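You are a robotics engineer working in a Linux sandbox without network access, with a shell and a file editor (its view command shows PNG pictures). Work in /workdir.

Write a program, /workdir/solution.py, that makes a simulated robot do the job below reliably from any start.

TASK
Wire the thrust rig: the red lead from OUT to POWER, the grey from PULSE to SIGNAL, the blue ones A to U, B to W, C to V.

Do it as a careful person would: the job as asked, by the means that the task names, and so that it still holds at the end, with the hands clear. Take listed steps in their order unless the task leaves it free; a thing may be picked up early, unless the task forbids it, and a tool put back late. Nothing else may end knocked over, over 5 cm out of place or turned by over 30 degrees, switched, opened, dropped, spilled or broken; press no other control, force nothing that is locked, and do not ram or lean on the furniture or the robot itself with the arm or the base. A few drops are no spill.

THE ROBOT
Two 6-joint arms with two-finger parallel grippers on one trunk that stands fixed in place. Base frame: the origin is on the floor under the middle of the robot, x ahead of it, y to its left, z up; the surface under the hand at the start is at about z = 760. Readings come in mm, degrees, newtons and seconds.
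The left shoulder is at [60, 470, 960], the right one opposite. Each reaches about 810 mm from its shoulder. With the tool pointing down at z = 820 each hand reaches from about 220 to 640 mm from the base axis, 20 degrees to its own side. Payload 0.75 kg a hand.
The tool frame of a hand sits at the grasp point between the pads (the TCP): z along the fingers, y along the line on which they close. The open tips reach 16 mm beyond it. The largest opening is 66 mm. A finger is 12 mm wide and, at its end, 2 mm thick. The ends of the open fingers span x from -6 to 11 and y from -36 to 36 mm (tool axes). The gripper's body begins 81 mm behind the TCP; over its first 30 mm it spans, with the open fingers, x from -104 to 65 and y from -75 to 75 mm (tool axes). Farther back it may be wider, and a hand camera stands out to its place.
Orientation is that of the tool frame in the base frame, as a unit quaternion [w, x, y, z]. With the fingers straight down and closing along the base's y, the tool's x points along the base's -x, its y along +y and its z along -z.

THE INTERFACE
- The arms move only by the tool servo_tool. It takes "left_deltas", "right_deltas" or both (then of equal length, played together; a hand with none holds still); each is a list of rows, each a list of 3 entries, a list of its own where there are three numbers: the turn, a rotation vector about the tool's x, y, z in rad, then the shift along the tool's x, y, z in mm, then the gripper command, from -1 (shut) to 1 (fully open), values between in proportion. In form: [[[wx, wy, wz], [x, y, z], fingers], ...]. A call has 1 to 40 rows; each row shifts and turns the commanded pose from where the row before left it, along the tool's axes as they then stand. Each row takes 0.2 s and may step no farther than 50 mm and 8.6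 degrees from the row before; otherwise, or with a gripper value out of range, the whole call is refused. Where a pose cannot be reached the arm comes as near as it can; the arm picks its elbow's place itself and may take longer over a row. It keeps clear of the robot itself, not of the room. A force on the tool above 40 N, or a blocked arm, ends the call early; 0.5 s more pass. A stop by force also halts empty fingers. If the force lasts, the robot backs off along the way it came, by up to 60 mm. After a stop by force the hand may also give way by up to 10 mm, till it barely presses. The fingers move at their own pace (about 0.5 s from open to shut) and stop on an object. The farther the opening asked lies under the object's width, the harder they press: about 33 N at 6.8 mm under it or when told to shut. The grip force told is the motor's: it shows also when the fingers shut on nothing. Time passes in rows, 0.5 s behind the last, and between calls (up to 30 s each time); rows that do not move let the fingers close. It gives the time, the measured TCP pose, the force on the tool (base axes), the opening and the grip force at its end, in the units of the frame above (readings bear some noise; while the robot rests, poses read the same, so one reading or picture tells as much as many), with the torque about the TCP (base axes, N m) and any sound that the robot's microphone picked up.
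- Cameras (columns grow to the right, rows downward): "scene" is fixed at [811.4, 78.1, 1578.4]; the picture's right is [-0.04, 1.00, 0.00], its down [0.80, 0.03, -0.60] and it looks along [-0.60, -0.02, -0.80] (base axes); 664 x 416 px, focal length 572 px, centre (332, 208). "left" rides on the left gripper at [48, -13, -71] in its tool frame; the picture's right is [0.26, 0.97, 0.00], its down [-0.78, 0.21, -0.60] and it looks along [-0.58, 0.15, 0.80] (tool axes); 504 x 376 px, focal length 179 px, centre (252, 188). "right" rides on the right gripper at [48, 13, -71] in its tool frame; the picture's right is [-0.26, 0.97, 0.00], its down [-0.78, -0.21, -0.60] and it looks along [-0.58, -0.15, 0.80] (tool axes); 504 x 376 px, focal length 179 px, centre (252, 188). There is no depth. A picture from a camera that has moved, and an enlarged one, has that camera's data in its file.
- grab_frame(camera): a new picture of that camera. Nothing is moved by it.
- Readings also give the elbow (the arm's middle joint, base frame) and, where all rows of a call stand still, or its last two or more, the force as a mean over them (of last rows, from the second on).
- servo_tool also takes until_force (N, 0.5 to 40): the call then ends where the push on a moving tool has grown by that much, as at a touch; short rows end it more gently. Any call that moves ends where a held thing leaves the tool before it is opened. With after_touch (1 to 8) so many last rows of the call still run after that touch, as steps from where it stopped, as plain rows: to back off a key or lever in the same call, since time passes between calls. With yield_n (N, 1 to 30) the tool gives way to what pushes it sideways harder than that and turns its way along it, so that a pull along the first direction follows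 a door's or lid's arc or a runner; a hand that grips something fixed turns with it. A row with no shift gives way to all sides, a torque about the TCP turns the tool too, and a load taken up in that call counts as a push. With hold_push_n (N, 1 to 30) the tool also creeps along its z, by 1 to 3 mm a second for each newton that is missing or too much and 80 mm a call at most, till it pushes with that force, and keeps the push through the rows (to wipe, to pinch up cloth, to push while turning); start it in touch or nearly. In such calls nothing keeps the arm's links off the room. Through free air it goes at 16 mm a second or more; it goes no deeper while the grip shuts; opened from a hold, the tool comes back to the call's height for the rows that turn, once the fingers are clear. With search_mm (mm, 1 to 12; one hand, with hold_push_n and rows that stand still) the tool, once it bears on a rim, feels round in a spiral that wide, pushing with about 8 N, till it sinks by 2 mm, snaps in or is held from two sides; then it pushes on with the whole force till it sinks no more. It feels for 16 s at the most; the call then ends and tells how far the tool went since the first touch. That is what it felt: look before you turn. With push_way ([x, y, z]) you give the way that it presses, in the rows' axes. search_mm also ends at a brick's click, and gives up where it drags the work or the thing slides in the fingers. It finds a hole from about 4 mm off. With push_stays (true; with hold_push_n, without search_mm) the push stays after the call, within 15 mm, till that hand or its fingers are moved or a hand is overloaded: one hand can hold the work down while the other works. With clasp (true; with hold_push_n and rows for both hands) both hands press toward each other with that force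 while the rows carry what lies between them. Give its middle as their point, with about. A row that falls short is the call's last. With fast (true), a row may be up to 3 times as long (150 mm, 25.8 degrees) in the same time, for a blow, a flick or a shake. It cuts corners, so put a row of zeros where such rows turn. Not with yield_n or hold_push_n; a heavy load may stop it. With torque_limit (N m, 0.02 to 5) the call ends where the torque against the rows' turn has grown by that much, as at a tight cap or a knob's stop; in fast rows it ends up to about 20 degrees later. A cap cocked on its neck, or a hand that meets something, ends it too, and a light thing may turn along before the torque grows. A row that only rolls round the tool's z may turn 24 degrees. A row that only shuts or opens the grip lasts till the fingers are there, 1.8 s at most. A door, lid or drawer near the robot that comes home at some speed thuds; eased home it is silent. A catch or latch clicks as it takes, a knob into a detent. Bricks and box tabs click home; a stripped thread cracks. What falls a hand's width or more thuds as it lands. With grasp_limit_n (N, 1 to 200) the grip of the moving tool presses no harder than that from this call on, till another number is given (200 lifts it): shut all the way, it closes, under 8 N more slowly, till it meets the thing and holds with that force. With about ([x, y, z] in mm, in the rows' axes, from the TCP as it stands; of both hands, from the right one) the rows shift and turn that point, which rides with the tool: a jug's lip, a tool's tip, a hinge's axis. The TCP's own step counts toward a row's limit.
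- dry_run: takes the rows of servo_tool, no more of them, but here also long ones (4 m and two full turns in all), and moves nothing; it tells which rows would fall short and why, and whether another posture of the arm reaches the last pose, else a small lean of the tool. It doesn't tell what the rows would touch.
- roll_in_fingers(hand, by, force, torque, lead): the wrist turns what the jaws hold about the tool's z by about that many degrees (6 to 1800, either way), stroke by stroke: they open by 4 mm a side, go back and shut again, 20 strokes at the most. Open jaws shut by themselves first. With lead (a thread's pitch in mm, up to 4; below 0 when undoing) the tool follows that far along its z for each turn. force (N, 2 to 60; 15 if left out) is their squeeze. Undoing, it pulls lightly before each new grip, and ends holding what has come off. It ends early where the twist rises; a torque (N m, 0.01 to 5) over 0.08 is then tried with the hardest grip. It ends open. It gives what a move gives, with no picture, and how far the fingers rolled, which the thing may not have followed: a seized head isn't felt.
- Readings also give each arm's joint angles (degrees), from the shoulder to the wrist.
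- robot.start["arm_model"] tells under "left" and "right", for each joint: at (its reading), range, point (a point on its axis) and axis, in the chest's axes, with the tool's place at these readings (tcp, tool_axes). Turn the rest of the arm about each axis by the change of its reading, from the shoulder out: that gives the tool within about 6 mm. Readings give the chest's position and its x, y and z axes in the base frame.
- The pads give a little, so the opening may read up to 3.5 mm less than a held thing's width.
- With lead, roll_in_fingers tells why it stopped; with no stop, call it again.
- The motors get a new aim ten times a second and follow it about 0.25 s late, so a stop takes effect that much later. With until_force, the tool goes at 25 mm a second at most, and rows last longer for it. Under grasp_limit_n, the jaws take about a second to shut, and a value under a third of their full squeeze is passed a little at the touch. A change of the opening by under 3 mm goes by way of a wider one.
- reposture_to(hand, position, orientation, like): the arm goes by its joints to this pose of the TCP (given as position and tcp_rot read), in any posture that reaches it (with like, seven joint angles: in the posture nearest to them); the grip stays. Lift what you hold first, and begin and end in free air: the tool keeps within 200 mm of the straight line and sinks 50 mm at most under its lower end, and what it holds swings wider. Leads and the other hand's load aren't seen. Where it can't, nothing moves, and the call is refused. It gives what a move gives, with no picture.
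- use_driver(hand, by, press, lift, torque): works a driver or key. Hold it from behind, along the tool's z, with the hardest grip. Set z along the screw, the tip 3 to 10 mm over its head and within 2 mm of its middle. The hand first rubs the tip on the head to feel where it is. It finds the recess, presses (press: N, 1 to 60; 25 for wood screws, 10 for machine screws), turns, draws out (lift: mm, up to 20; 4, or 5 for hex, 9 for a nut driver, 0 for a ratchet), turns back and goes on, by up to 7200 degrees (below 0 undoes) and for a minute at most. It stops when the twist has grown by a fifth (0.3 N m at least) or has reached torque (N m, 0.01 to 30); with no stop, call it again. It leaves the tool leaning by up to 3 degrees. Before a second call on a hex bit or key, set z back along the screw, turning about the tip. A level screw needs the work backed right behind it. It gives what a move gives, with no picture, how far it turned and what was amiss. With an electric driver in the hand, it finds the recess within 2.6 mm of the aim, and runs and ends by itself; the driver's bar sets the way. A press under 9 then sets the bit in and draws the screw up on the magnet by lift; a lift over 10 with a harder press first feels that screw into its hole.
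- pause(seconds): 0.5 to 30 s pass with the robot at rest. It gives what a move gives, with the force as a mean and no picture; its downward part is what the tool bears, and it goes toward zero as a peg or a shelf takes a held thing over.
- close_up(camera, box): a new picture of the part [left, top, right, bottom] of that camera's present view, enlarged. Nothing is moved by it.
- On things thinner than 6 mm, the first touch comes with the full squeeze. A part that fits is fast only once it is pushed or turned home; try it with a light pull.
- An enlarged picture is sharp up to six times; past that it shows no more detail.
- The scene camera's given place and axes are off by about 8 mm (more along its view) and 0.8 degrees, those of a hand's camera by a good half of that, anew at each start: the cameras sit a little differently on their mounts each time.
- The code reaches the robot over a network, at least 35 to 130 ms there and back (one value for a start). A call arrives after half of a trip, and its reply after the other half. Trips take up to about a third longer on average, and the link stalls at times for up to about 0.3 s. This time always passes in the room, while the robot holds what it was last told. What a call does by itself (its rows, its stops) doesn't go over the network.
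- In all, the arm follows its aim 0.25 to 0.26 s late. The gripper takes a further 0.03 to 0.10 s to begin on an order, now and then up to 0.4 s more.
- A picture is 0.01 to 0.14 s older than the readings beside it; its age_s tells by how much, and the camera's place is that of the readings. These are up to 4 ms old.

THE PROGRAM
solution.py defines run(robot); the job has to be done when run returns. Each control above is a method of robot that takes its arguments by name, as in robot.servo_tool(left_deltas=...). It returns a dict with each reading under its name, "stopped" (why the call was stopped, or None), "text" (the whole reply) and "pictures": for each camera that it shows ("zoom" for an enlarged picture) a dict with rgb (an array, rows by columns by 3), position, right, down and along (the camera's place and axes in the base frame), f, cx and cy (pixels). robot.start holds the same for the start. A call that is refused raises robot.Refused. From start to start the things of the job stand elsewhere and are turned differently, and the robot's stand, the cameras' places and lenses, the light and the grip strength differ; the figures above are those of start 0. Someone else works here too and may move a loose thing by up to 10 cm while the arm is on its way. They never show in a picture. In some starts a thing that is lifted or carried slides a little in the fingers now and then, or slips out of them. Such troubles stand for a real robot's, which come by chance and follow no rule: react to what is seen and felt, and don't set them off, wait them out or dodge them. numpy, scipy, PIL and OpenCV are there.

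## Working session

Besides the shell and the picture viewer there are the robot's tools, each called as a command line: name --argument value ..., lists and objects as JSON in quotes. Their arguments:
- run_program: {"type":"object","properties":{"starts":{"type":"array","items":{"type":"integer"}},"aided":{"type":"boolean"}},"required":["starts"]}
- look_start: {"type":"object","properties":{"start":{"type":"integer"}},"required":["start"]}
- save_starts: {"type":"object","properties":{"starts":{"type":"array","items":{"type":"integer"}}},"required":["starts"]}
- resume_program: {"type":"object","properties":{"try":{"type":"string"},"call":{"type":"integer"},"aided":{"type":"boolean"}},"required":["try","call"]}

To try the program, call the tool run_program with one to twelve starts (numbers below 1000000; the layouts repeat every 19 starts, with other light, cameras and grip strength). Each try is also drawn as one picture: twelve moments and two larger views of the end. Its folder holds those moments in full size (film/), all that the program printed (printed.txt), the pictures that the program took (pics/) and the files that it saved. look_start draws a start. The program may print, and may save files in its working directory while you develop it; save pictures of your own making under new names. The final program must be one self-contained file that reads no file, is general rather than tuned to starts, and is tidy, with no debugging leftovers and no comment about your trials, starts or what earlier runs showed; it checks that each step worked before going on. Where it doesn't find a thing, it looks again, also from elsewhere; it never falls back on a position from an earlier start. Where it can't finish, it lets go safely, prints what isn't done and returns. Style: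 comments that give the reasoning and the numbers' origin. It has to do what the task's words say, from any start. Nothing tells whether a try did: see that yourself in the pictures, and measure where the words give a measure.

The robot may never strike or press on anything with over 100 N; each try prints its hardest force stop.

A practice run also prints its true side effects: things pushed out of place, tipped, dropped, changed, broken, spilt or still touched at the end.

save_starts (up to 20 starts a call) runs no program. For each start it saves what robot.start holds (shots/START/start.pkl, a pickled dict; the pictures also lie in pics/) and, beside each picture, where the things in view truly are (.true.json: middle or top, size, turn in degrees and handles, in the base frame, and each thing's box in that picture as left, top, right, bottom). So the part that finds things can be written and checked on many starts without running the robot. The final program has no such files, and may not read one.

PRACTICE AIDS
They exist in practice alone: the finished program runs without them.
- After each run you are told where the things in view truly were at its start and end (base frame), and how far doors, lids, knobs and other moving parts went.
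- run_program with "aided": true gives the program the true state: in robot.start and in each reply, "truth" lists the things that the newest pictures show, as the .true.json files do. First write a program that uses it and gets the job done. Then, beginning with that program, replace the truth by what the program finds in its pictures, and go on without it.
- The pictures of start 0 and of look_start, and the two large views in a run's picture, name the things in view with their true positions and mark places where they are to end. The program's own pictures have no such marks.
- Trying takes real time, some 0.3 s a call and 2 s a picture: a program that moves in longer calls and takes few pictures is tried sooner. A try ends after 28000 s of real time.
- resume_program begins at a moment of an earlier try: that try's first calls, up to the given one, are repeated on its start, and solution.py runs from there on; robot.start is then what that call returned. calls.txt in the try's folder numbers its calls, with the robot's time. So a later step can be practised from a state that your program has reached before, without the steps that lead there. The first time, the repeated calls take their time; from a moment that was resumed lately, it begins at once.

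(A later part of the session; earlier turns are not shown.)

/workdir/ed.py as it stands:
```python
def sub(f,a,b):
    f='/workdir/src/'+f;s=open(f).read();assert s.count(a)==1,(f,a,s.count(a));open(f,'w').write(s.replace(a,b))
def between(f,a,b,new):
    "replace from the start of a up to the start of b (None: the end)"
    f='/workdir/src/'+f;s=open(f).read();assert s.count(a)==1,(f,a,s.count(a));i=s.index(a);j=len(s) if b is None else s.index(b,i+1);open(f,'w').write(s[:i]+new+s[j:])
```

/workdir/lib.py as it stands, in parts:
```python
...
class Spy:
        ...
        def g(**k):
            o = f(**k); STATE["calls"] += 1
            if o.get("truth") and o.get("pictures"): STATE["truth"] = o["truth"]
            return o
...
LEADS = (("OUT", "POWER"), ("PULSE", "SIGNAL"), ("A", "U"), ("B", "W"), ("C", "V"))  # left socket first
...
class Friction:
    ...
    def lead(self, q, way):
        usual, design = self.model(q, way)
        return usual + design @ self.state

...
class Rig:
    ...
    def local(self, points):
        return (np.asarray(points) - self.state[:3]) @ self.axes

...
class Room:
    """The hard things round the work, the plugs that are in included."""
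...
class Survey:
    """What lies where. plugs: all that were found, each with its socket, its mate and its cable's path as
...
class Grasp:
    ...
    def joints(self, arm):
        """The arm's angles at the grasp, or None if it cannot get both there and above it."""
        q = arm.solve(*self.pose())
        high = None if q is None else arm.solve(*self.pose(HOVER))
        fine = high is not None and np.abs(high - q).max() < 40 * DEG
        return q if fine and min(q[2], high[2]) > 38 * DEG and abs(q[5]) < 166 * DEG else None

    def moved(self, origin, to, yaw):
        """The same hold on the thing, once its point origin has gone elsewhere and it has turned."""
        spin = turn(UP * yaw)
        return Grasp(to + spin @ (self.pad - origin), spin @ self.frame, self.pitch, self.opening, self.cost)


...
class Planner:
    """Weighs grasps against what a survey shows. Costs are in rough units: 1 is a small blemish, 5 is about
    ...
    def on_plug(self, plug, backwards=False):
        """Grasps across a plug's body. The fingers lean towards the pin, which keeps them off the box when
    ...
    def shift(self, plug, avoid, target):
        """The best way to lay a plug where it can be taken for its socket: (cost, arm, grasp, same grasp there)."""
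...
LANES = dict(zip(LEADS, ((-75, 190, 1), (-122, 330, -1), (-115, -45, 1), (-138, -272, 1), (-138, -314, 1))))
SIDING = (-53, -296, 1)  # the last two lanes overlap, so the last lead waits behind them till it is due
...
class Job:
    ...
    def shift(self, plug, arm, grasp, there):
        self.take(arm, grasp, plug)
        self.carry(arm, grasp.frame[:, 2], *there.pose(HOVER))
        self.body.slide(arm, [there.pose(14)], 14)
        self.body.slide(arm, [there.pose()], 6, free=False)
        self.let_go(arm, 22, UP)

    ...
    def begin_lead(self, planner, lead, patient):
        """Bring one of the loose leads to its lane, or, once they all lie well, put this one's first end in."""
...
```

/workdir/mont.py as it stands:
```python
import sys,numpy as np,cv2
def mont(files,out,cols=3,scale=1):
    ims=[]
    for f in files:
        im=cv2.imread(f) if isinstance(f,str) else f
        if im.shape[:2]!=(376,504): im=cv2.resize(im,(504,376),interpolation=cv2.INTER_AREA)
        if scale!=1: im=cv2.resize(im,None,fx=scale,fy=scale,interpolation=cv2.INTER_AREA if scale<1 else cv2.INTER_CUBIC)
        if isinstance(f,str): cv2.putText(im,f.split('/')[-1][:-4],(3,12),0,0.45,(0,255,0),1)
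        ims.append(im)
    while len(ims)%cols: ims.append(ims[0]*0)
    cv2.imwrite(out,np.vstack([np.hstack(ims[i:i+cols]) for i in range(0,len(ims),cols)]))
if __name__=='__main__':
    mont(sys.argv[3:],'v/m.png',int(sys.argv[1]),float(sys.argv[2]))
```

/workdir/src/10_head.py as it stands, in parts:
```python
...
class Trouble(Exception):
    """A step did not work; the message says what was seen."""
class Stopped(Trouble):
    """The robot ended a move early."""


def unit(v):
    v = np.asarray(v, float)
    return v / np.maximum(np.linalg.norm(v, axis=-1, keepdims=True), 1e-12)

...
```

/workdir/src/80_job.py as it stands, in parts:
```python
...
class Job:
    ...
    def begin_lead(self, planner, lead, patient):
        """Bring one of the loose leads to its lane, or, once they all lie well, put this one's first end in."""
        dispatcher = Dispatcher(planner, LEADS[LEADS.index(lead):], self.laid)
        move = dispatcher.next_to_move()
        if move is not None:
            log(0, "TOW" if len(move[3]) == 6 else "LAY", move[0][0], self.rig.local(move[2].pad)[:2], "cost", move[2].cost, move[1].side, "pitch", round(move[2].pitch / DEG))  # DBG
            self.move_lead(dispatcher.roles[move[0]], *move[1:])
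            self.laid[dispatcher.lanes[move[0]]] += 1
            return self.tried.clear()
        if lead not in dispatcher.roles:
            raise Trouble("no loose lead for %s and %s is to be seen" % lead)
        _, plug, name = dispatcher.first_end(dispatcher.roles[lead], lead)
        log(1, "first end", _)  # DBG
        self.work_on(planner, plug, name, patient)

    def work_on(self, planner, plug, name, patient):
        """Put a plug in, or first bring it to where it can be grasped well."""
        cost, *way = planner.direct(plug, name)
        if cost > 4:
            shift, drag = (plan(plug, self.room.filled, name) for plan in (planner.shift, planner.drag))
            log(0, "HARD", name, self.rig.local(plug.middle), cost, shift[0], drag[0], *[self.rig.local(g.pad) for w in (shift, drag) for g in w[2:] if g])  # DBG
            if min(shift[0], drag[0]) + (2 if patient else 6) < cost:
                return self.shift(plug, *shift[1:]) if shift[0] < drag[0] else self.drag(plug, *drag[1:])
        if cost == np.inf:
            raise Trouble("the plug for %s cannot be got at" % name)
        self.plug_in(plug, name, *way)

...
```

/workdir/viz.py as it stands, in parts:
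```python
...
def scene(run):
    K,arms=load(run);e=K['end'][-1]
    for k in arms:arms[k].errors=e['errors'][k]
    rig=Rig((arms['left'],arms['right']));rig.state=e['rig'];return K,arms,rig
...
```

```bash
cd /workdir; cat > /tmp/e.py <<'E'
import sys; sys.path.insert(0,'/workdir')
from ed import *
sub('10_head.py','''    """The robot ended a move early."""
''','''    """The robot ended a move early."""


class OutOfReach(Trouble):
    """There is no way to get hold of a plug; nothing has been moved."""
''')
sub('80_job.py','''        self.work_on(planner, plug, name, patient)

    def work_on''','''        try:
            self.work_on(planner, plug, name, patient)
        except OutOfReach:  # moving the other end draws this one out too
            if plug.mate is None:
                raise
            self.work_on(planner, plug.mate, lead[name == lead[0]], patient)

    def work_on''')
sub('80_job.py','raise Trouble("the plug for %s cannot be got at" % name)','raise OutOfReach("the plug for %s cannot be got at" % name)')
E
python3 /tmp/e.py; cat src/78_insert.py; cat src/40_plug.py; cat /tmp/cw.txt
```

```text
# ---------------------------------------------------------------------------------------------------
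# Putting a plug in
# ---------------------------------------------------------------------------------------------------

HELD_WIDTH = (10.3, 13.3)  # the 13 mm body reads 11.8 between the soft pads; with a cable beside it, more
PRESS_FORCES = ((17, 22, 26), (20, 25, 29), (24, 28, 31))  # a straight pin snaps home at 15 to 22 N
WIGGLE = ((0, 1), (0, 3), (3.5, 1.5), (3.5, -1), (0, -2.5), (-3.5, -1), (-3.5, 1.5), (0, 1))  # about 1 N a mm


class Insertion:
    """A held plug on its way into a socket. held is its pose in the tool frame; places are those of the pin's
    tip, from the hole along the rig's axes."""

    def __init__(self, body, rig, arm, held, name, roll):
        self.body, self.rig, self.arm, self.held = body, rig, arm, held
        self.hole, self.axes, self.pin = rig.socket(name), along_frame(rig.axes[:, 0], roll), PIN_LENGTH[held.colour]
        self.misses, self.nose_up = [], NOSE_UP
        self.seen, self.felt = held, np.zeros(3)  # its pose by its outline, and what touching the box has added
        self.name = name  # DBG

    def tip(self):
        return (self.held.carried(*self.arm.pose()).tip - self.hole) @ self.rig.axes

    def lined_up(self, tip):
        tool = self.axes @ turn([0, -self.nose_up, 0]) @ self.held.axes.T
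        return self.hole + self.rig.axes @ tip - tool @ self.held.tip, tool

    def with_wrist(self, q, tip):
        """Angles that put the pin's tip there, with the last three joints as in q."""
        arm, q, lever = self.arm, q.copy(), self.held.at(self.pin - max(0, tip[0]))
        goal = self.hole + self.rig.axes @ np.r_[min(0, tip[0]), tip[1:]]
        for _ in range(4):
            tcp, tool = arm.pose(q)
            jac = arm.jacobian(arm.true_joints(q), tcp + tool @ lever)[:3, :3]
            q[:3] += np.linalg.solve(jac, goal - tcp - tool @ lever)
        return q

    def advance(self, tips, step, free=False):
        """Only the first three joints move: they keep their direction, so their friction stays put."""
        self.body.move({self.arm: [self.with_wrist(self.arm.q, tip) for tip in np.atleast_2d(tips)]}, step, free=free)
        log(1, "advance", np.atleast_2d(tips)[-1], 0, "->", self.tip(), turn_vector(self.axes.T @ self.held.carried(*self.arm.pose()).axes) / DEG, self.arm.force, "wiggle" * (np.ndim(tips) > 1))  # DBG

    def see_held(self):
        """Find where the plug now sits in the fingers; it may have slid or tipped."""
        view = self.body.look(self.arm, self.held.carried(*self.arm.pose()).at(-12), 20)
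        guess = self.seen.carried(view.tcp, view.tool)
        seen = fit_held(view, guess)
        keep("held", v=view, g=guess, f=seen)  # DBG
        log(1, "held", (seen.tip - guess.tip) @ guess.axes, turn_vector(guess.axes.T @ seen.axes) / DEG, seen.support, self.arm.width)  # DBG
        self.seen = seen.carried(-view.tool.T @ view.tcp, view.tool.T)
        self.held = self.seen.carried(self.felt, np.eye(3))

    def take_aim(self):
        """Bring the pin to 5 mm before the hole, look, and return where across the face to go on."""
        body, arm = self.body, self.arm
        body.slide(arm, [self.lined_up([-23, 0, 2])], 12)
        self.see_held()
        # The wrist is set so that the pin is straight when it is deep in, where it would otherwise jam.
        body.move({arm: self.with_wrist(arm.reach(*self.lined_up([self.pin - 4, 0, 0])), [-15, 0, 0])}, 5)
        self.advance([-8.5, 0, 0], 3, free=True)
        self.advance([-5, 0, 0], 2, free=True)
        view = body.look(arm, self.hole, 14)
        offset = pin_offset(view, self.held.carried(view.tcp, view.tool), self.hole, self.rig.axes[:, 1:].T)
        keep("near", v=view, g=self.held.carried(view.tcp, view.tool), name=self.name)  # DBG
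        log(1, "pin", None if offset is None else offset @ self.rig.axes, PIN_STATS)  # DBG
        if offset is not None:
            self.held = self.held.carried(view.tool.T @ np.clip(0.9 * offset, -2, 2), np.eye(3))
            self.nose_up = NOSE_UP - offset @ self.axes[:, 2] / (BODY_LENGTH + self.pin)  # for a further attempt
        # The likeliest place of the hole, given how many mm the pin's place is in doubt and where it has
        # already stubbed. A pin finds its hole from about a millimetre off.
        places = np.stack(np.meshgrid(*[np.arange(-4, 4.1, 0.2)] * 2), -1)
        chance = (1 + ((places / (1.1 if offset is None else 0.5) / [0.8, 1.2]) ** 2).sum(2) / 4) ** -2.5
        for miss in self.misses:
            chance *= 1 - 0.85 * np.exp(-((places - miss) ** 2).sum(2) / 2)
        return places.reshape(-1, 2)[ndimage.gaussian_filter(chance, 2).argmax()]

    def enter(self, aim):
        """Feel for the hole there; returns whether the pin is in it."""
        for short in (-3, -1.2):
            self.advance(np.r_[short, aim], 2, free=True)
        before = self.tip()
        self.advance(np.r_[4, aim], 1.5)
        self.misses.append(0.7 * before[1:] + 0.3 * self.tip()[1:])  # a stubbed pin skids less than the hand
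        if self.tip()[0] < 2.8:  # pushed to all sides in turn, a pin that is on the hole's chamfer slides in
            self.advance([np.r_[6, aim + aside] for aside in WIGGLE], 2.5)
        if self.tip()[0] > 0.8:  # a stretched arm may trail by 4 mm even in the hole, so only going on tells
            self.advance(np.r_[8, aim], 2)
        return self.tip()[0] > 3.0

    def learn_depth(self):
        """One camera tells the plug's distance poorly. A pin that meets the box early is that much farther along
        the line of sight, and so also lower than it was thought to be."""
        ray = unit(self.held.tip - self.arm.eye()[0])
        shift = ray * np.clip(-self.tip()[0], 0, 2) / max(0.5, ray @ self.held.axes[:, 0])
        if np.linalg.norm(self.felt + shift) < 6:  # more than that is something else in the way
            self.felt = self.felt + shift
            self.misses = [miss + (self.arm.pose()[1] @ shift @ self.rig.axes)[1:] for miss in self.misses]

    def push(self, aim, rounds=PRESS_FORCES):
        """On to the end, and ever harder till it snaps. A pin that is levered in its bore jams; once it is
        deep enough to stay by itself, letting go for a moment takes that strain out. One that reads deeper
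        than it is long is not in the hole at all."""
        with contextlib.suppress(Stopped):
            self.advance(np.r_[self.pin - 1, aim], 3)
        for forces in rounds:
            with contextlib.suppress(Stopped):
                for force in forces:
                    self.body.press(self.arm, self.hole, force * self.rig.axes[:, 0])
                    log(1, "advance", np.r_[self.pin + 1, aim], force, "->", self.tip(), turn_vector(self.axes.T @ self.held.carried(*self.arm.pose()).axes) / DEG, self.arm.force, self.body.heard)  # DBG
                    if self.snapped():
                        break
            if self.snapped() or not 6.5 < self.tip()[0] < self.pin + 3.5 or forces is rounds[-1]:
                return
            log(0, "REGRIP", self.name)  # DBG
            self.regrip()

    def regrip(self):
        """Take the plug anew as it stands in the socket. If it had tipped in the fingers, they would meet the
        box before it is home; so they go back to their usual place on it."""
        body, arm = self.body, self.arm
        plug = Plug(self.held.colour, self.hole + min(0, self.tip()[0] - self.pin) * self.axes[:, 0], self.axes)
        q = arm.solve(*Grasp(plug.at(-14) - 2 * self.axes[:, 2], self.axes, 20 * DEG, 19, 0).pose())
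        body.grip(arm, 19)
        if q is not None:
            log(1, "regrip by", (arm.pose(q)[0] + arm.pose(q)[1] @ PAD - arm.pose()[0] - arm.pose()[1] @ PAD) @ self.axes, turn_vector(arm.pose(q)[1] @ arm.pose()[1].T) @ self.axes / DEG)  # DBG
            body.move({arm: q}, 4, free=False)
            log(1, "regrip off", -(arm.pose(q)[0] + arm.pose(q)[1] @ PAD - arm.pose()[0] - arm.pose()[1] @ PAD) @ self.axes, -turn_vector(arm.pose(q)[1] @ arm.pose()[1].T) @ self.axes / DEG)  # DBG
        body.grip(arm, 0)
        tcp, tool = arm.pose()
        self.held = self.seen = plug.carried(-tool.T @ tcp, tool.T)
        self.check_grip()

    def check_grip(self):
        if self.arm.width < HELD_WIDTH[0]:
            raise Trouble("the plug has slipped from the fingers")

    def snapped(self):
        """A plug snaps as it comes home and pops as it is drawn out."""
        return self.body.heard.rfind("snap") > self.body.heard.rfind("pop")

    def run(self):
        """Up to seven tries to find the hole and two to get through it; after that a new grasp does better."""
        entries, self.body.heard = 0, ""
        for _ in range(7):
            self.check_grip()
            try:
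                if self.tip()[0] > -8:
                    keep("near", v=self.body.look(self.arm, self.hole, 14), g=self.held.carried(*self.arm.pose()), name=self.name + " miss")  # DBG
                    self.advance(np.r_[-8, self.tip()[1:]], 4)
                aim = self.take_aim()
                if self.enter(aim):
                    entries += 1
                    self.misses.pop()
                    self.push(aim)
                else:
                    self.learn_depth()
            except Stopped:
                log(0, "TROUBLE stopped in row 0 (x hand): the force on the tool passed")  # DBG
                self.misses.clear()
            if self.snapped():
                log(0, "SEATED", self.name, _)  # DBG
                return
            if entries == 2:
                break
        raise Trouble("the plug does not go in")
# ---------------------------------------------------------------------------------------------------
# Plugs in pictures
# ---------------------------------------------------------------------------------------------------

# A plug, measured in enlarged pictures. Its frame sits in the middle of the shoulder that comes to lie
# against the box, x along the pin. Behind the square body a round boot leads into the cable.
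BODY_LENGTH = 25.0
BODY_HALF = 6.5
BOOT_LENGTH = 9.0
PIN_LENGTH = {"red": 10.5, "grey": 14.5, "blue": 12.5}
PIN_RADIUS = {"red": 3.0, "grey": 1.8, "blue": 2.0}


def plug_solids(length=BODY_LENGTH, half=BODY_HALF, rounding=1.3, boot=BOOT_LENGTH, thick=4.5, thin=2.9):
    """Corner points of the plug's two convex parts, the body and the boot."""
    signs = np.array(list(itertools.product((-1, 1), repeat=3)))
    body = [signs * (np.array([length / 2, half, half]) - rounding * (1 - way)) for way in unit(signs[1:] + 1)]
    around = np.arange(12) * 30 * DEG
    rims = [np.column_stack([np.full(12, x), radius * np.cos(around), radius * np.sin(around)])
            for x, radius in ((-length, thick), (-length - boot, thin))]
    return np.vstack(body) - [length / 2, 0, 0], np.vstack(rims)


SOLIDS = plug_solids()


def ramp(value, zero, one):
    return np.clip((value - zero) / (one - zero), 0, 1)


def likeness(rgb, colour):
    """From 0 to 1, how much each pixel looks like a lead of this colour. Ratios of the channels are used
    since exposure varies: blue to red is about 0.55 on the wood, 1.05 on grey and over 2 on blue."""
    r, g, b = np.moveaxis(np.log(np.asarray(rgb, np.float32) + 8), -1, 0)
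    if colour == "red":
        return ramp(r - g, 0.45, 0.7) * ramp(g - b, 0.55, 0.35)
    if colour == "blue":
        return ramp(b - r, 0.3, 0.55) * ramp(b - g, 0.1, 0.25)
    return (ramp(b - r, -0.33, -0.17) * ramp(b - r, 0.42, 0.28) * ramp(np.abs(g - (r + b) / 2), 0.2, 0.1)
            * ramp(g, np.log(55), np.log(85)))


class Plug:
    """A plug's pose. support is the share of its outline that the pictures bore out."""

    def __init__(self, colour, place, axes, support=0.0):
        self.colour, self.place, self.axes, self.support = colour, np.array(place, float), np.array(axes), support
        self.socket = self.mate = self.cable = None
        self.traced = False

    def at(self, along):
        return self.place + np.multiply.outer(along, self.axes[:, 0])

    @property
    def middle(self):
        return self.at(-BODY_LENGTH / 2)

    @property
    def tip(self):
        return self.at(PIN_LENGTH[self.colour])

    @property
    def tail(self):
        return self.at(-BODY_LENGTH - BOOT_LENGTH)

    @property
    def heading(self):
        return np.arctan2(self.axes[1, 0], self.axes[0, 0])

    def carried(self, shift, spin):
        return Plug(self.colour, shift + spin @ self.place, spin @ self.axes, self.support)

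    def distance(self, points):
        """Roughly how far points are from the plug. Height counts little, as the views leave it unsure."""
        beyond = np.abs((points - self.place) @ self.axes + [16, 0, 0]) - [16, BODY_HALF, BODY_HALF]
        return np.linalg.norm(np.maximum(beyond, 0) * [1, 1, 0.3], axis=-1)

    def outline(self, view):
        """Points every millimetre along the silhouette in a view, and its outward normals in the picture."""
        solids = [solid @ self.axes.T + self.place for solid in SOLIDS]
        hulls = []
        for solid in solids:
            corners = solid[cv2.convexHull(view.project(solid).astype(np.float32), returnPoints=False).ravel()]
            pixels = view.project(corners)
            sides = np.roll(pixels, -1, 0) - pixels
            hulls.append((corners, pixels, np.linalg.norm(sides, axis=1), unit(sides[:, ::-1] * [1, -1])))
        scale = view.f / max((self.middle - view.place) @ view.axes[:, 2], 10.0)
        points, normals = [], []
        for (corners, _, lengths, outwards), (_, other, _, other_outwards) in zip(hulls, hulls[::-1]):
            ends = np.cumsum(lengths)
            marks = np.arange(scale / 2, min(ends[-1], 200 * scale), scale)
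            side = np.searchsorted(ends, marks)
            back = ((ends[side] - marks) / lengths[side])[:, None]
            along = back * corners[side] + (1 - back) * np.roll(corners, -1, 0)[side]
            free = ((view.project(along)[:, None] - other) * other_outwards).sum(2).max(1) > 0.7 * scale
            points.append(along[free])
            normals.append(outwards[side][free])
        return np.vstack(points), np.vstack(normals), scale


def find_edges(view, colour, points, normals, scale, reach):
    """For each outline point, how many mm outwards the plug's colour ends, and how clearly (0 to 1)."""
    steps = np.arange(-reach - 1.2, reach + 1.21, 0.15)
    pixels = view.project(points)[:, None] + normals[:, None] * (steps * scale)[:, None]
    along = normals[:, None, ::-1] * [1, -1] * 0.35 * scale
    seen = np.mean([cv2.remap(view.rgb, (pixels + k * along).astype(np.float32), None, cv2.INTER_LINEAR,
                              borderMode=cv2.BORDER_REPLICATE) for k in (-1, 0, 1)], 0)
    seen = ndimage.gaussian_filter1d(seen, 1.5, axis=1)
    like = likeness(seen, colour)
    change = np.linalg.norm(np.sqrt(seen[:, 10:-6]) - np.sqrt(seen[:, 6:-10]), axis=2)
    inner, outer = np.maximum(like[:, :-16], like[:, 3:-13]), like[:, 16:]
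    strength = change * inner * (1 - (0.6 if colour == "grey" else 0.9) * outer)
    steps = steps[8:-8]
    best = (strength * np.exp(-0.5 * (steps / reach) ** 2)).argmax(1)
    rows = np.arange(len(best))
    near = np.clip(best[:, None] + np.arange(-3, 4), 0, len(steps) - 1)
    weights = strength[rows[:, None], near] ** 2 + 1e-9
    clear = ramp(strength[rows, best], 0.15, 0.6) * view.inside(pixels[:, len(steps) // 2], 3)
    return (steps[near] * weights).sum(1) / weights.sum(1), clear


def fit_plug(guess, views, spread, reaches=(4, 3, 2, 1.5, 1, 1), hidden=None):
    """Pull a plug's outline onto the edges in the views. spread tells how far the guess may be off: along
    the plug's axes at its middle (mm), then about them (degrees). hidden(view, points) marks covered points."""
    plug = Plug(guess.colour, guess.place, guess.axes)
    stiffness = 1 / (np.array(spread) * ([1] * 3 + [DEG] * 3)) ** 2
    for reach in reaches:
        moved = np.r_[guess.axes.T @ (plug.middle - guess.middle), turn_vector(guess.axes.T @ plug.axes)]
        normal, pull, borne = np.diag(stiffness), -stiffness * moved, []
        for view in views:
            points, normals, scale = plug.outline(view)
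            shown = view.inside(view.project(points), 3)
            if hidden:
                shown &= ~hidden(view, points)
            if shown.sum() < 8:
                continue
            points, normals = points[shown], normals[shown]
            offsets, clear = find_edges(view, plug.colour, points, normals, scale, reach)
            slopes = np.column_stack([((view.project(points + 0.1 * axis) - view.project(points)) * normals).sum(1)
                                      for axis in guess.axes.T]) / (0.1 * scale)
            jac = np.hstack([slopes, cross((points - plug.middle) @ guess.axes, slopes)])
            weights = clear / (1 + (offsets / (0.35 * reach)) ** 2) / 0.5 ** 2
            normal += (jac.T * weights) @ jac
            pull = pull + (jac.T * weights) @ offsets
            borne.extend(clear * (np.abs(offsets) < 0.6))
        step = np.linalg.solve(normal, pull)
        middle = plug.middle + guess.axes @ step[:3]
        plug.axes = turn(guess.axes @ step[3:]) @ plug.axes
        plug.place = middle + plug.axes[:, 0] * BODY_LENGTH / 2
        plug.support = float(np.sum(borne) / max(len(borne), 30))
    return plug


def lying_plug(colour, middle, heading):
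    axes = turn(UP * heading)
    return Plug(colour, middle + axes[:, 0] * BODY_LENGTH / 2, axes)


def end_for_end(view, plug):
    """Whether a close view shows the boot, some 7 mm wide, where the pin should be, and only a pin at the other end."""
    across = np.arange(-5, 5.1, 0.25)[:, None] * unit(cross(plug.axes[:, 0], plug.middle - view.place))
    front, back = (10 * likeness(view.sample(plug.at(along)[:, None] + across), plug.colour).mean()
                   for along in (np.arange(5.0, 8), -BODY_LENGTH - np.arange(5.0, 8)))
    return back < 4.2 and front > 6.2


def outside_gap(view, points):
    """Which points near a held plug a finger may hide. The camera sits to one side and looks through the
    gap, which widens from the pads to about 21 mm at 35 mm behind the TCP."""
    eye, local = (view.place - view.tcp) @ view.tool, (points - view.tcp) @ view.tool
    passing = eye[1] + (local[:, 1] - eye[1]) * (-35 - eye[2]) / (local[:, 2] - eye[2])
    return (np.sign(eye[1]) * passing > 10.5) | (np.sign(eye[1]) * local[:, 1] > 5)


def fit_held(view, guess):
    """Where a plug now sits in the fingers. It can only tip or slide between the pads, and a fit that allows
    much of that has to be borne out clearly better than one that allows little."""
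    fits = [fit_plug(guess, [view], spread, reaches, outside_gap) for spread, reaches in (
        ([0.5, 0.7, 0.5, 0.5, 4, 0.5], (2.5, 2, 1.5, 1, 1)), ([3, 0.7, 1.5, 0.5, 12, 0.7], (6, 5, 4, 3, 2, 1.5, 1, 1)))]
    plug = fits[fits[1].support > fits[0].support + 0.08]
    # Seen from one side only, the outline comes out 0.3 mm too near and 0.4 mm too high (against a plug in its socket).
    return plug.carried(plug.axes @ [0, 0.3 * view.arm.sign, -0.4], np.eye(3))


def pin_offset(view, plug, hole, face):
    """How far a held plug's pin is from where it is thought to be, from its silhouette on the socket's ring;
    None where too little of it shows. face: the two directions in the box's front."""
    steps = np.arange(-7.5, 7.6, 0.25)
    flat = np.stack(np.meshgrid(steps, steps), -1).reshape(-1, 2)
    radii = np.linalg.norm(flat, axis=1)
    points = hole + flat[(radii > PIN_RADIUS[plug.colour] + 1.5) & (radii < RING_RADIUS - 0.7)] @ face
    seen = view.sample(points[None])[0]
    eye = (view.place - plug.tip) @ plug.axes
    rays = unit(points - view.place) @ plug.axes
    between_fingers = (np.abs((points - plug.tip) @ plug.axes[:, 1]) < 5.5) & ~outside_gap(view, points)
    over_body = eye[2] - rays[:, 2] / rays[:, 0] * (eye[0] + PIN_LENGTH[plug.colour]) > BODY_HALF
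    shown = between_fingers & over_body
    above = shown & ((points - hole) @ plug.axes[:, 2] > 0)
    if above.sum() < 50:
        return None
    ring = np.median(seen[above], 0)
    # Shade only dims the ring a little; the metal has another hue, or mirrors the dark box.
    other = np.maximum(ramp(np.linalg.norm(unit(seen) - unit(ring), axis=1), 0.1, 0.25),
                       ramp(seen.sum(1) / ring.sum(), 0.65, 0.45))[shown]
    rays, radius = rays[shown], PIN_RADIUS[plug.colour]
    shifts = np.array(list(itertools.product([0], np.arange(-3, 3.1, 0.15), np.arange(-3, 3.1, 0.2))))
    ends = shifts - [radius + 0.3, 0, 0] - eye  # the middle of the pin's rounded end
    along_ray = ends @ rays.T
    back = np.minimum((along_ray * rays[:, 0] - ends[:, :1]) / (1 - rays[:, 0] ** 2), 0)
    gaps = (ends ** 2).sum(1)[:, None] + 2 * back * ends[:, :1] + back ** 2 - (along_ray + back * rays[:, 0]) ** 2
    outside = np.sqrt(np.maximum(gaps, 0)) - radius
    area = ramp(outside, 0.15, -0.15) @ (2 * other - 1) * 0.25 ** 2
    spill = (np.abs(outside - 0.9) < 0.5) @ other * 0.25 ** 2
    best = np.argmax(area - spill - 0.1 * (shifts ** 2).sum(1))
    PIN_STATS[:] = area[best], spill[best]  # DBG
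    likely = np.all(np.abs(shifts[best]) < [1, 1.7, 2.7])  # the pads centre a plug; what is farther off is a finger
    return plug.axes @ shifts[best] if likely and area[best] > 3 + 2 * spill[best] else None
runs/032_start228 dim 0.00
runs/032_start230 dim 0.02
runs/032_start231 dim 0.07
runs/032_start233 dim 0.00
runs/032_start234 dim 0.00
```

```bash
cd /workdir; for i in $(seq 1 50); do pgrep -f cw.py >/dev/null || break; sleep 10; done; cat /tmp/cw.txt; nproc; cat pl.py | head -40
```

```text
runs/032_start228 dim 0.00
runs/032_start230 dim 0.02
runs/032_start231 dim 0.07
runs/032_start233 dim 0.00
runs/032_start234 dim 0.00
runs/032_start229 white 0.19 3 [19. 19.]
runs/032_start241 dim 0.03
runs/032_start242 dim 0.00
runs/032_start243 dim 0.01
runs/032_start240 white 0.48 3 [25. 27.]
runs/032_start249 dim 0.00
runs/033_start232 dim 0.04
runs/033_start235 dim 0.02
runs/032_start245 white 0.32 4 [24. 25.]
runs/033_start237 dim 0.07
runs/033_start238 dim 0.08
runs/033_start236 white 0.15 3 [26. 26.]
runs/033_start244 dim 0.01
runs/033_start239 white 0.17 3 [24. 26.]
runs/033_start259 dim 0.06
runs/033_start260 dim 0.03
runs/033_start246 314  => g(-163,340,6|-89 s0.81 L311) g(-87,336,6|-91 s0.71 L311) rej 0 0 cloud 134 183
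runs/033_start246 415  => g(-163,340,6|-89 s0.77 L310) g(-88,336,6|-90 s0.76 L310) rej 0 0 cloud 162 206
runs/033_start246 501  => g(-171,373,6|-74 s0.78 L97) g(-98,385,6|-70 s0.62 L132) rej 0 0 cloud 136 199
runs/033_start246 576  => g(-171,373,6|-74 s0.81 L96) g(-98,385,6|-70 s0.61 L133) rej 0 0 cloud 140 206
runs/033_start246 676 g(-12,154,37|1 s0.67 L300) => g(-12,154,37|1 s0.67 L313) g(-85,357,6|59 s0.74 L313) rej 1 1 cloud 174 182
runs/033_start246 761 g(-12,155,37|1 s0.71 L307) => g(-12,155,37|1 s0.71 L313) g(-49,334,6|54 s0.57 L313) rej 1 1 cloud 183 209
runs/033_start246 white 0.63 8 [55. 59.]
runs/033_start268 dim 0.02
runs/033_start261 white 0.30 6 [41. 43.]
2
"""pl.py run call ... : what the dispatcher would do after these surveys (call 0: the first)"""
import sys
from viz import *
for a in sys.argv[1:]:
    if 'start' in a:K,arms,rig=scene('runs/'+a);run=a;continue
    s=([s for s in K['survey'] if s['call']<=int(a)] or K['survey'][:1])[-1]
    for v in s['views']:v.locate()
    S=Survey(rig,s['views'],s.get('filled',[]));t1=time.time();room=Room(rig);room.filled=set(s.get('filled',[]));P=Planner(room,S,[]);D=Dispatcher(P,LEADS,collections.Counter());m=D.next_to_move();t=time.time()-t1
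    o=[]
    for l,p in D.roles.items():
        c,arm,g,path=D.move(p,l);mid=rig.local(np.mean([e.middle for e in ends(p)],0))
        o.append('%s%s(%d,%d)%s%s%.1f'%('' if D.ready(p,l) else '*',l[0][0],*mid[:2],'' if p.traced else '?','-' if path is None else 'T' if len(path)==6 else 'L',c))
    f=D.first_end(D.roles[D.waiting[0]],D.waiting[0])
    print(run,'%.0fs'%t,*o,'->',m and m[0][0],'first %.1f %s'%(f[0],f[2]))
```

```bash
cd /workdir; python3 build.py dbg; cat > /tmp/t.py <<'E'
import sys
sys.path.insert(0,'/workdir')
from viz import *
import lib
K,arms,rig=scene('runs/033_start261')
s=[s for s in K['survey'] if s['call']==264][0]
S=Survey(rig,s['views'],set());room=Room(rig);P=Planner(room,S,[])
J=Job.__new__(Job);J.rig,J.room,J.laid,J.tried,J.arms=rig,room,collections.Counter({l:3 for l in list(LANES.values())[1:]+[SIDING]}),[],rig.arms
for n in ('shift','drag','plug_in','move_lead'):
    setattr(J,n,lambda p,*a,n=n:print(n,rig.local(p.middle)))
J.begin_lead(P,LEADS[0],True)
E
python3 /tmp/t.py; python3 build.py final; python3 chk.py; cp solution.py bak/solution_034.py; rm -rf bak/src_034; cp -r src bak/src_034; grep -nE "DBG|log\(0|log\(1|keep\(|open\(" solution.py; wc solution.py
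```

```text
shift [ 17.08 335.12 -27.7 ]
unused []
lines 2297 longest 120
  2297  16311 126153 solution.py
```

```bash
cd /workdir; python3 build.py dbg; sed -i 's/P=Planner(room,S,\[\])/P=Planner(room,S,[rig.world([15.95,330.39,-27.52])])/' /tmp/t.py; cat >> /tmp/t.py <<'E'
for p in S.plugs[:2]:
  for b in (False,True):
    G=P.on_plug(p,b)
    for arm in rig.arms:
        t=time.time();ok=[(k,round(g.cost,1)) for k,g in enumerate(G) if g.joints(arm) is not None]
        print(rig.local(p.middle),b,arm.side,len(G),ok[:4],'%.2f'%(time.time()-t))
  print(P.shift(p,set(),'POWER')[0],P.shift(p,set(),'OUT')[0])
E
python3 /tmp/t.py
```

```text
shift [-18.97 312.59 -28.99]
[-18.97 312.59 -28.99] False left 8 [(0, np.float64(45.0)), (1, np.float64(45.6)), (2, np.float64(46.0)), (7, np.float64(46.8))] 0.03
[-18.97 312.59 -28.99] False right 8 [] 0.08
[-18.97 312.59 -28.99] True left 94 [(0, np.float64(14.6)), (1, np.float64(15.2)), (2, np.float64(16.2)), (3, np.float64(16.3))] 0.31
[-18.97 312.59 -28.99] True right 94 [] 0.99
46.619867962444644 15.689722556721481
[ 17.08 335.12 -27.7 ] False left 0 [] 0.00
[ 17.08 335.12 -27.7 ] False right 0 [] 0.00
[ 17.08 335.12 -27.7 ] True left 43 [(0, np.float64(7.9)), (1, np.float64(8.4)), (2, np.float64(8.9)), (3, np.float64(9.4))] 0.14
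[ 17.08 335.12 -27.7 ] True right 43 [] 0.45
inf 9.2506074413478
```

```bash
cd /workdir; python3 build.py final; python3 chk.py; cmp solution.py bak/solution_034.py && echo same; df -h /workdir | tail -1
```

```text
unused []
lines 2297 longest 120
same
/dev/vda        252G   26G   56G  32% /
```

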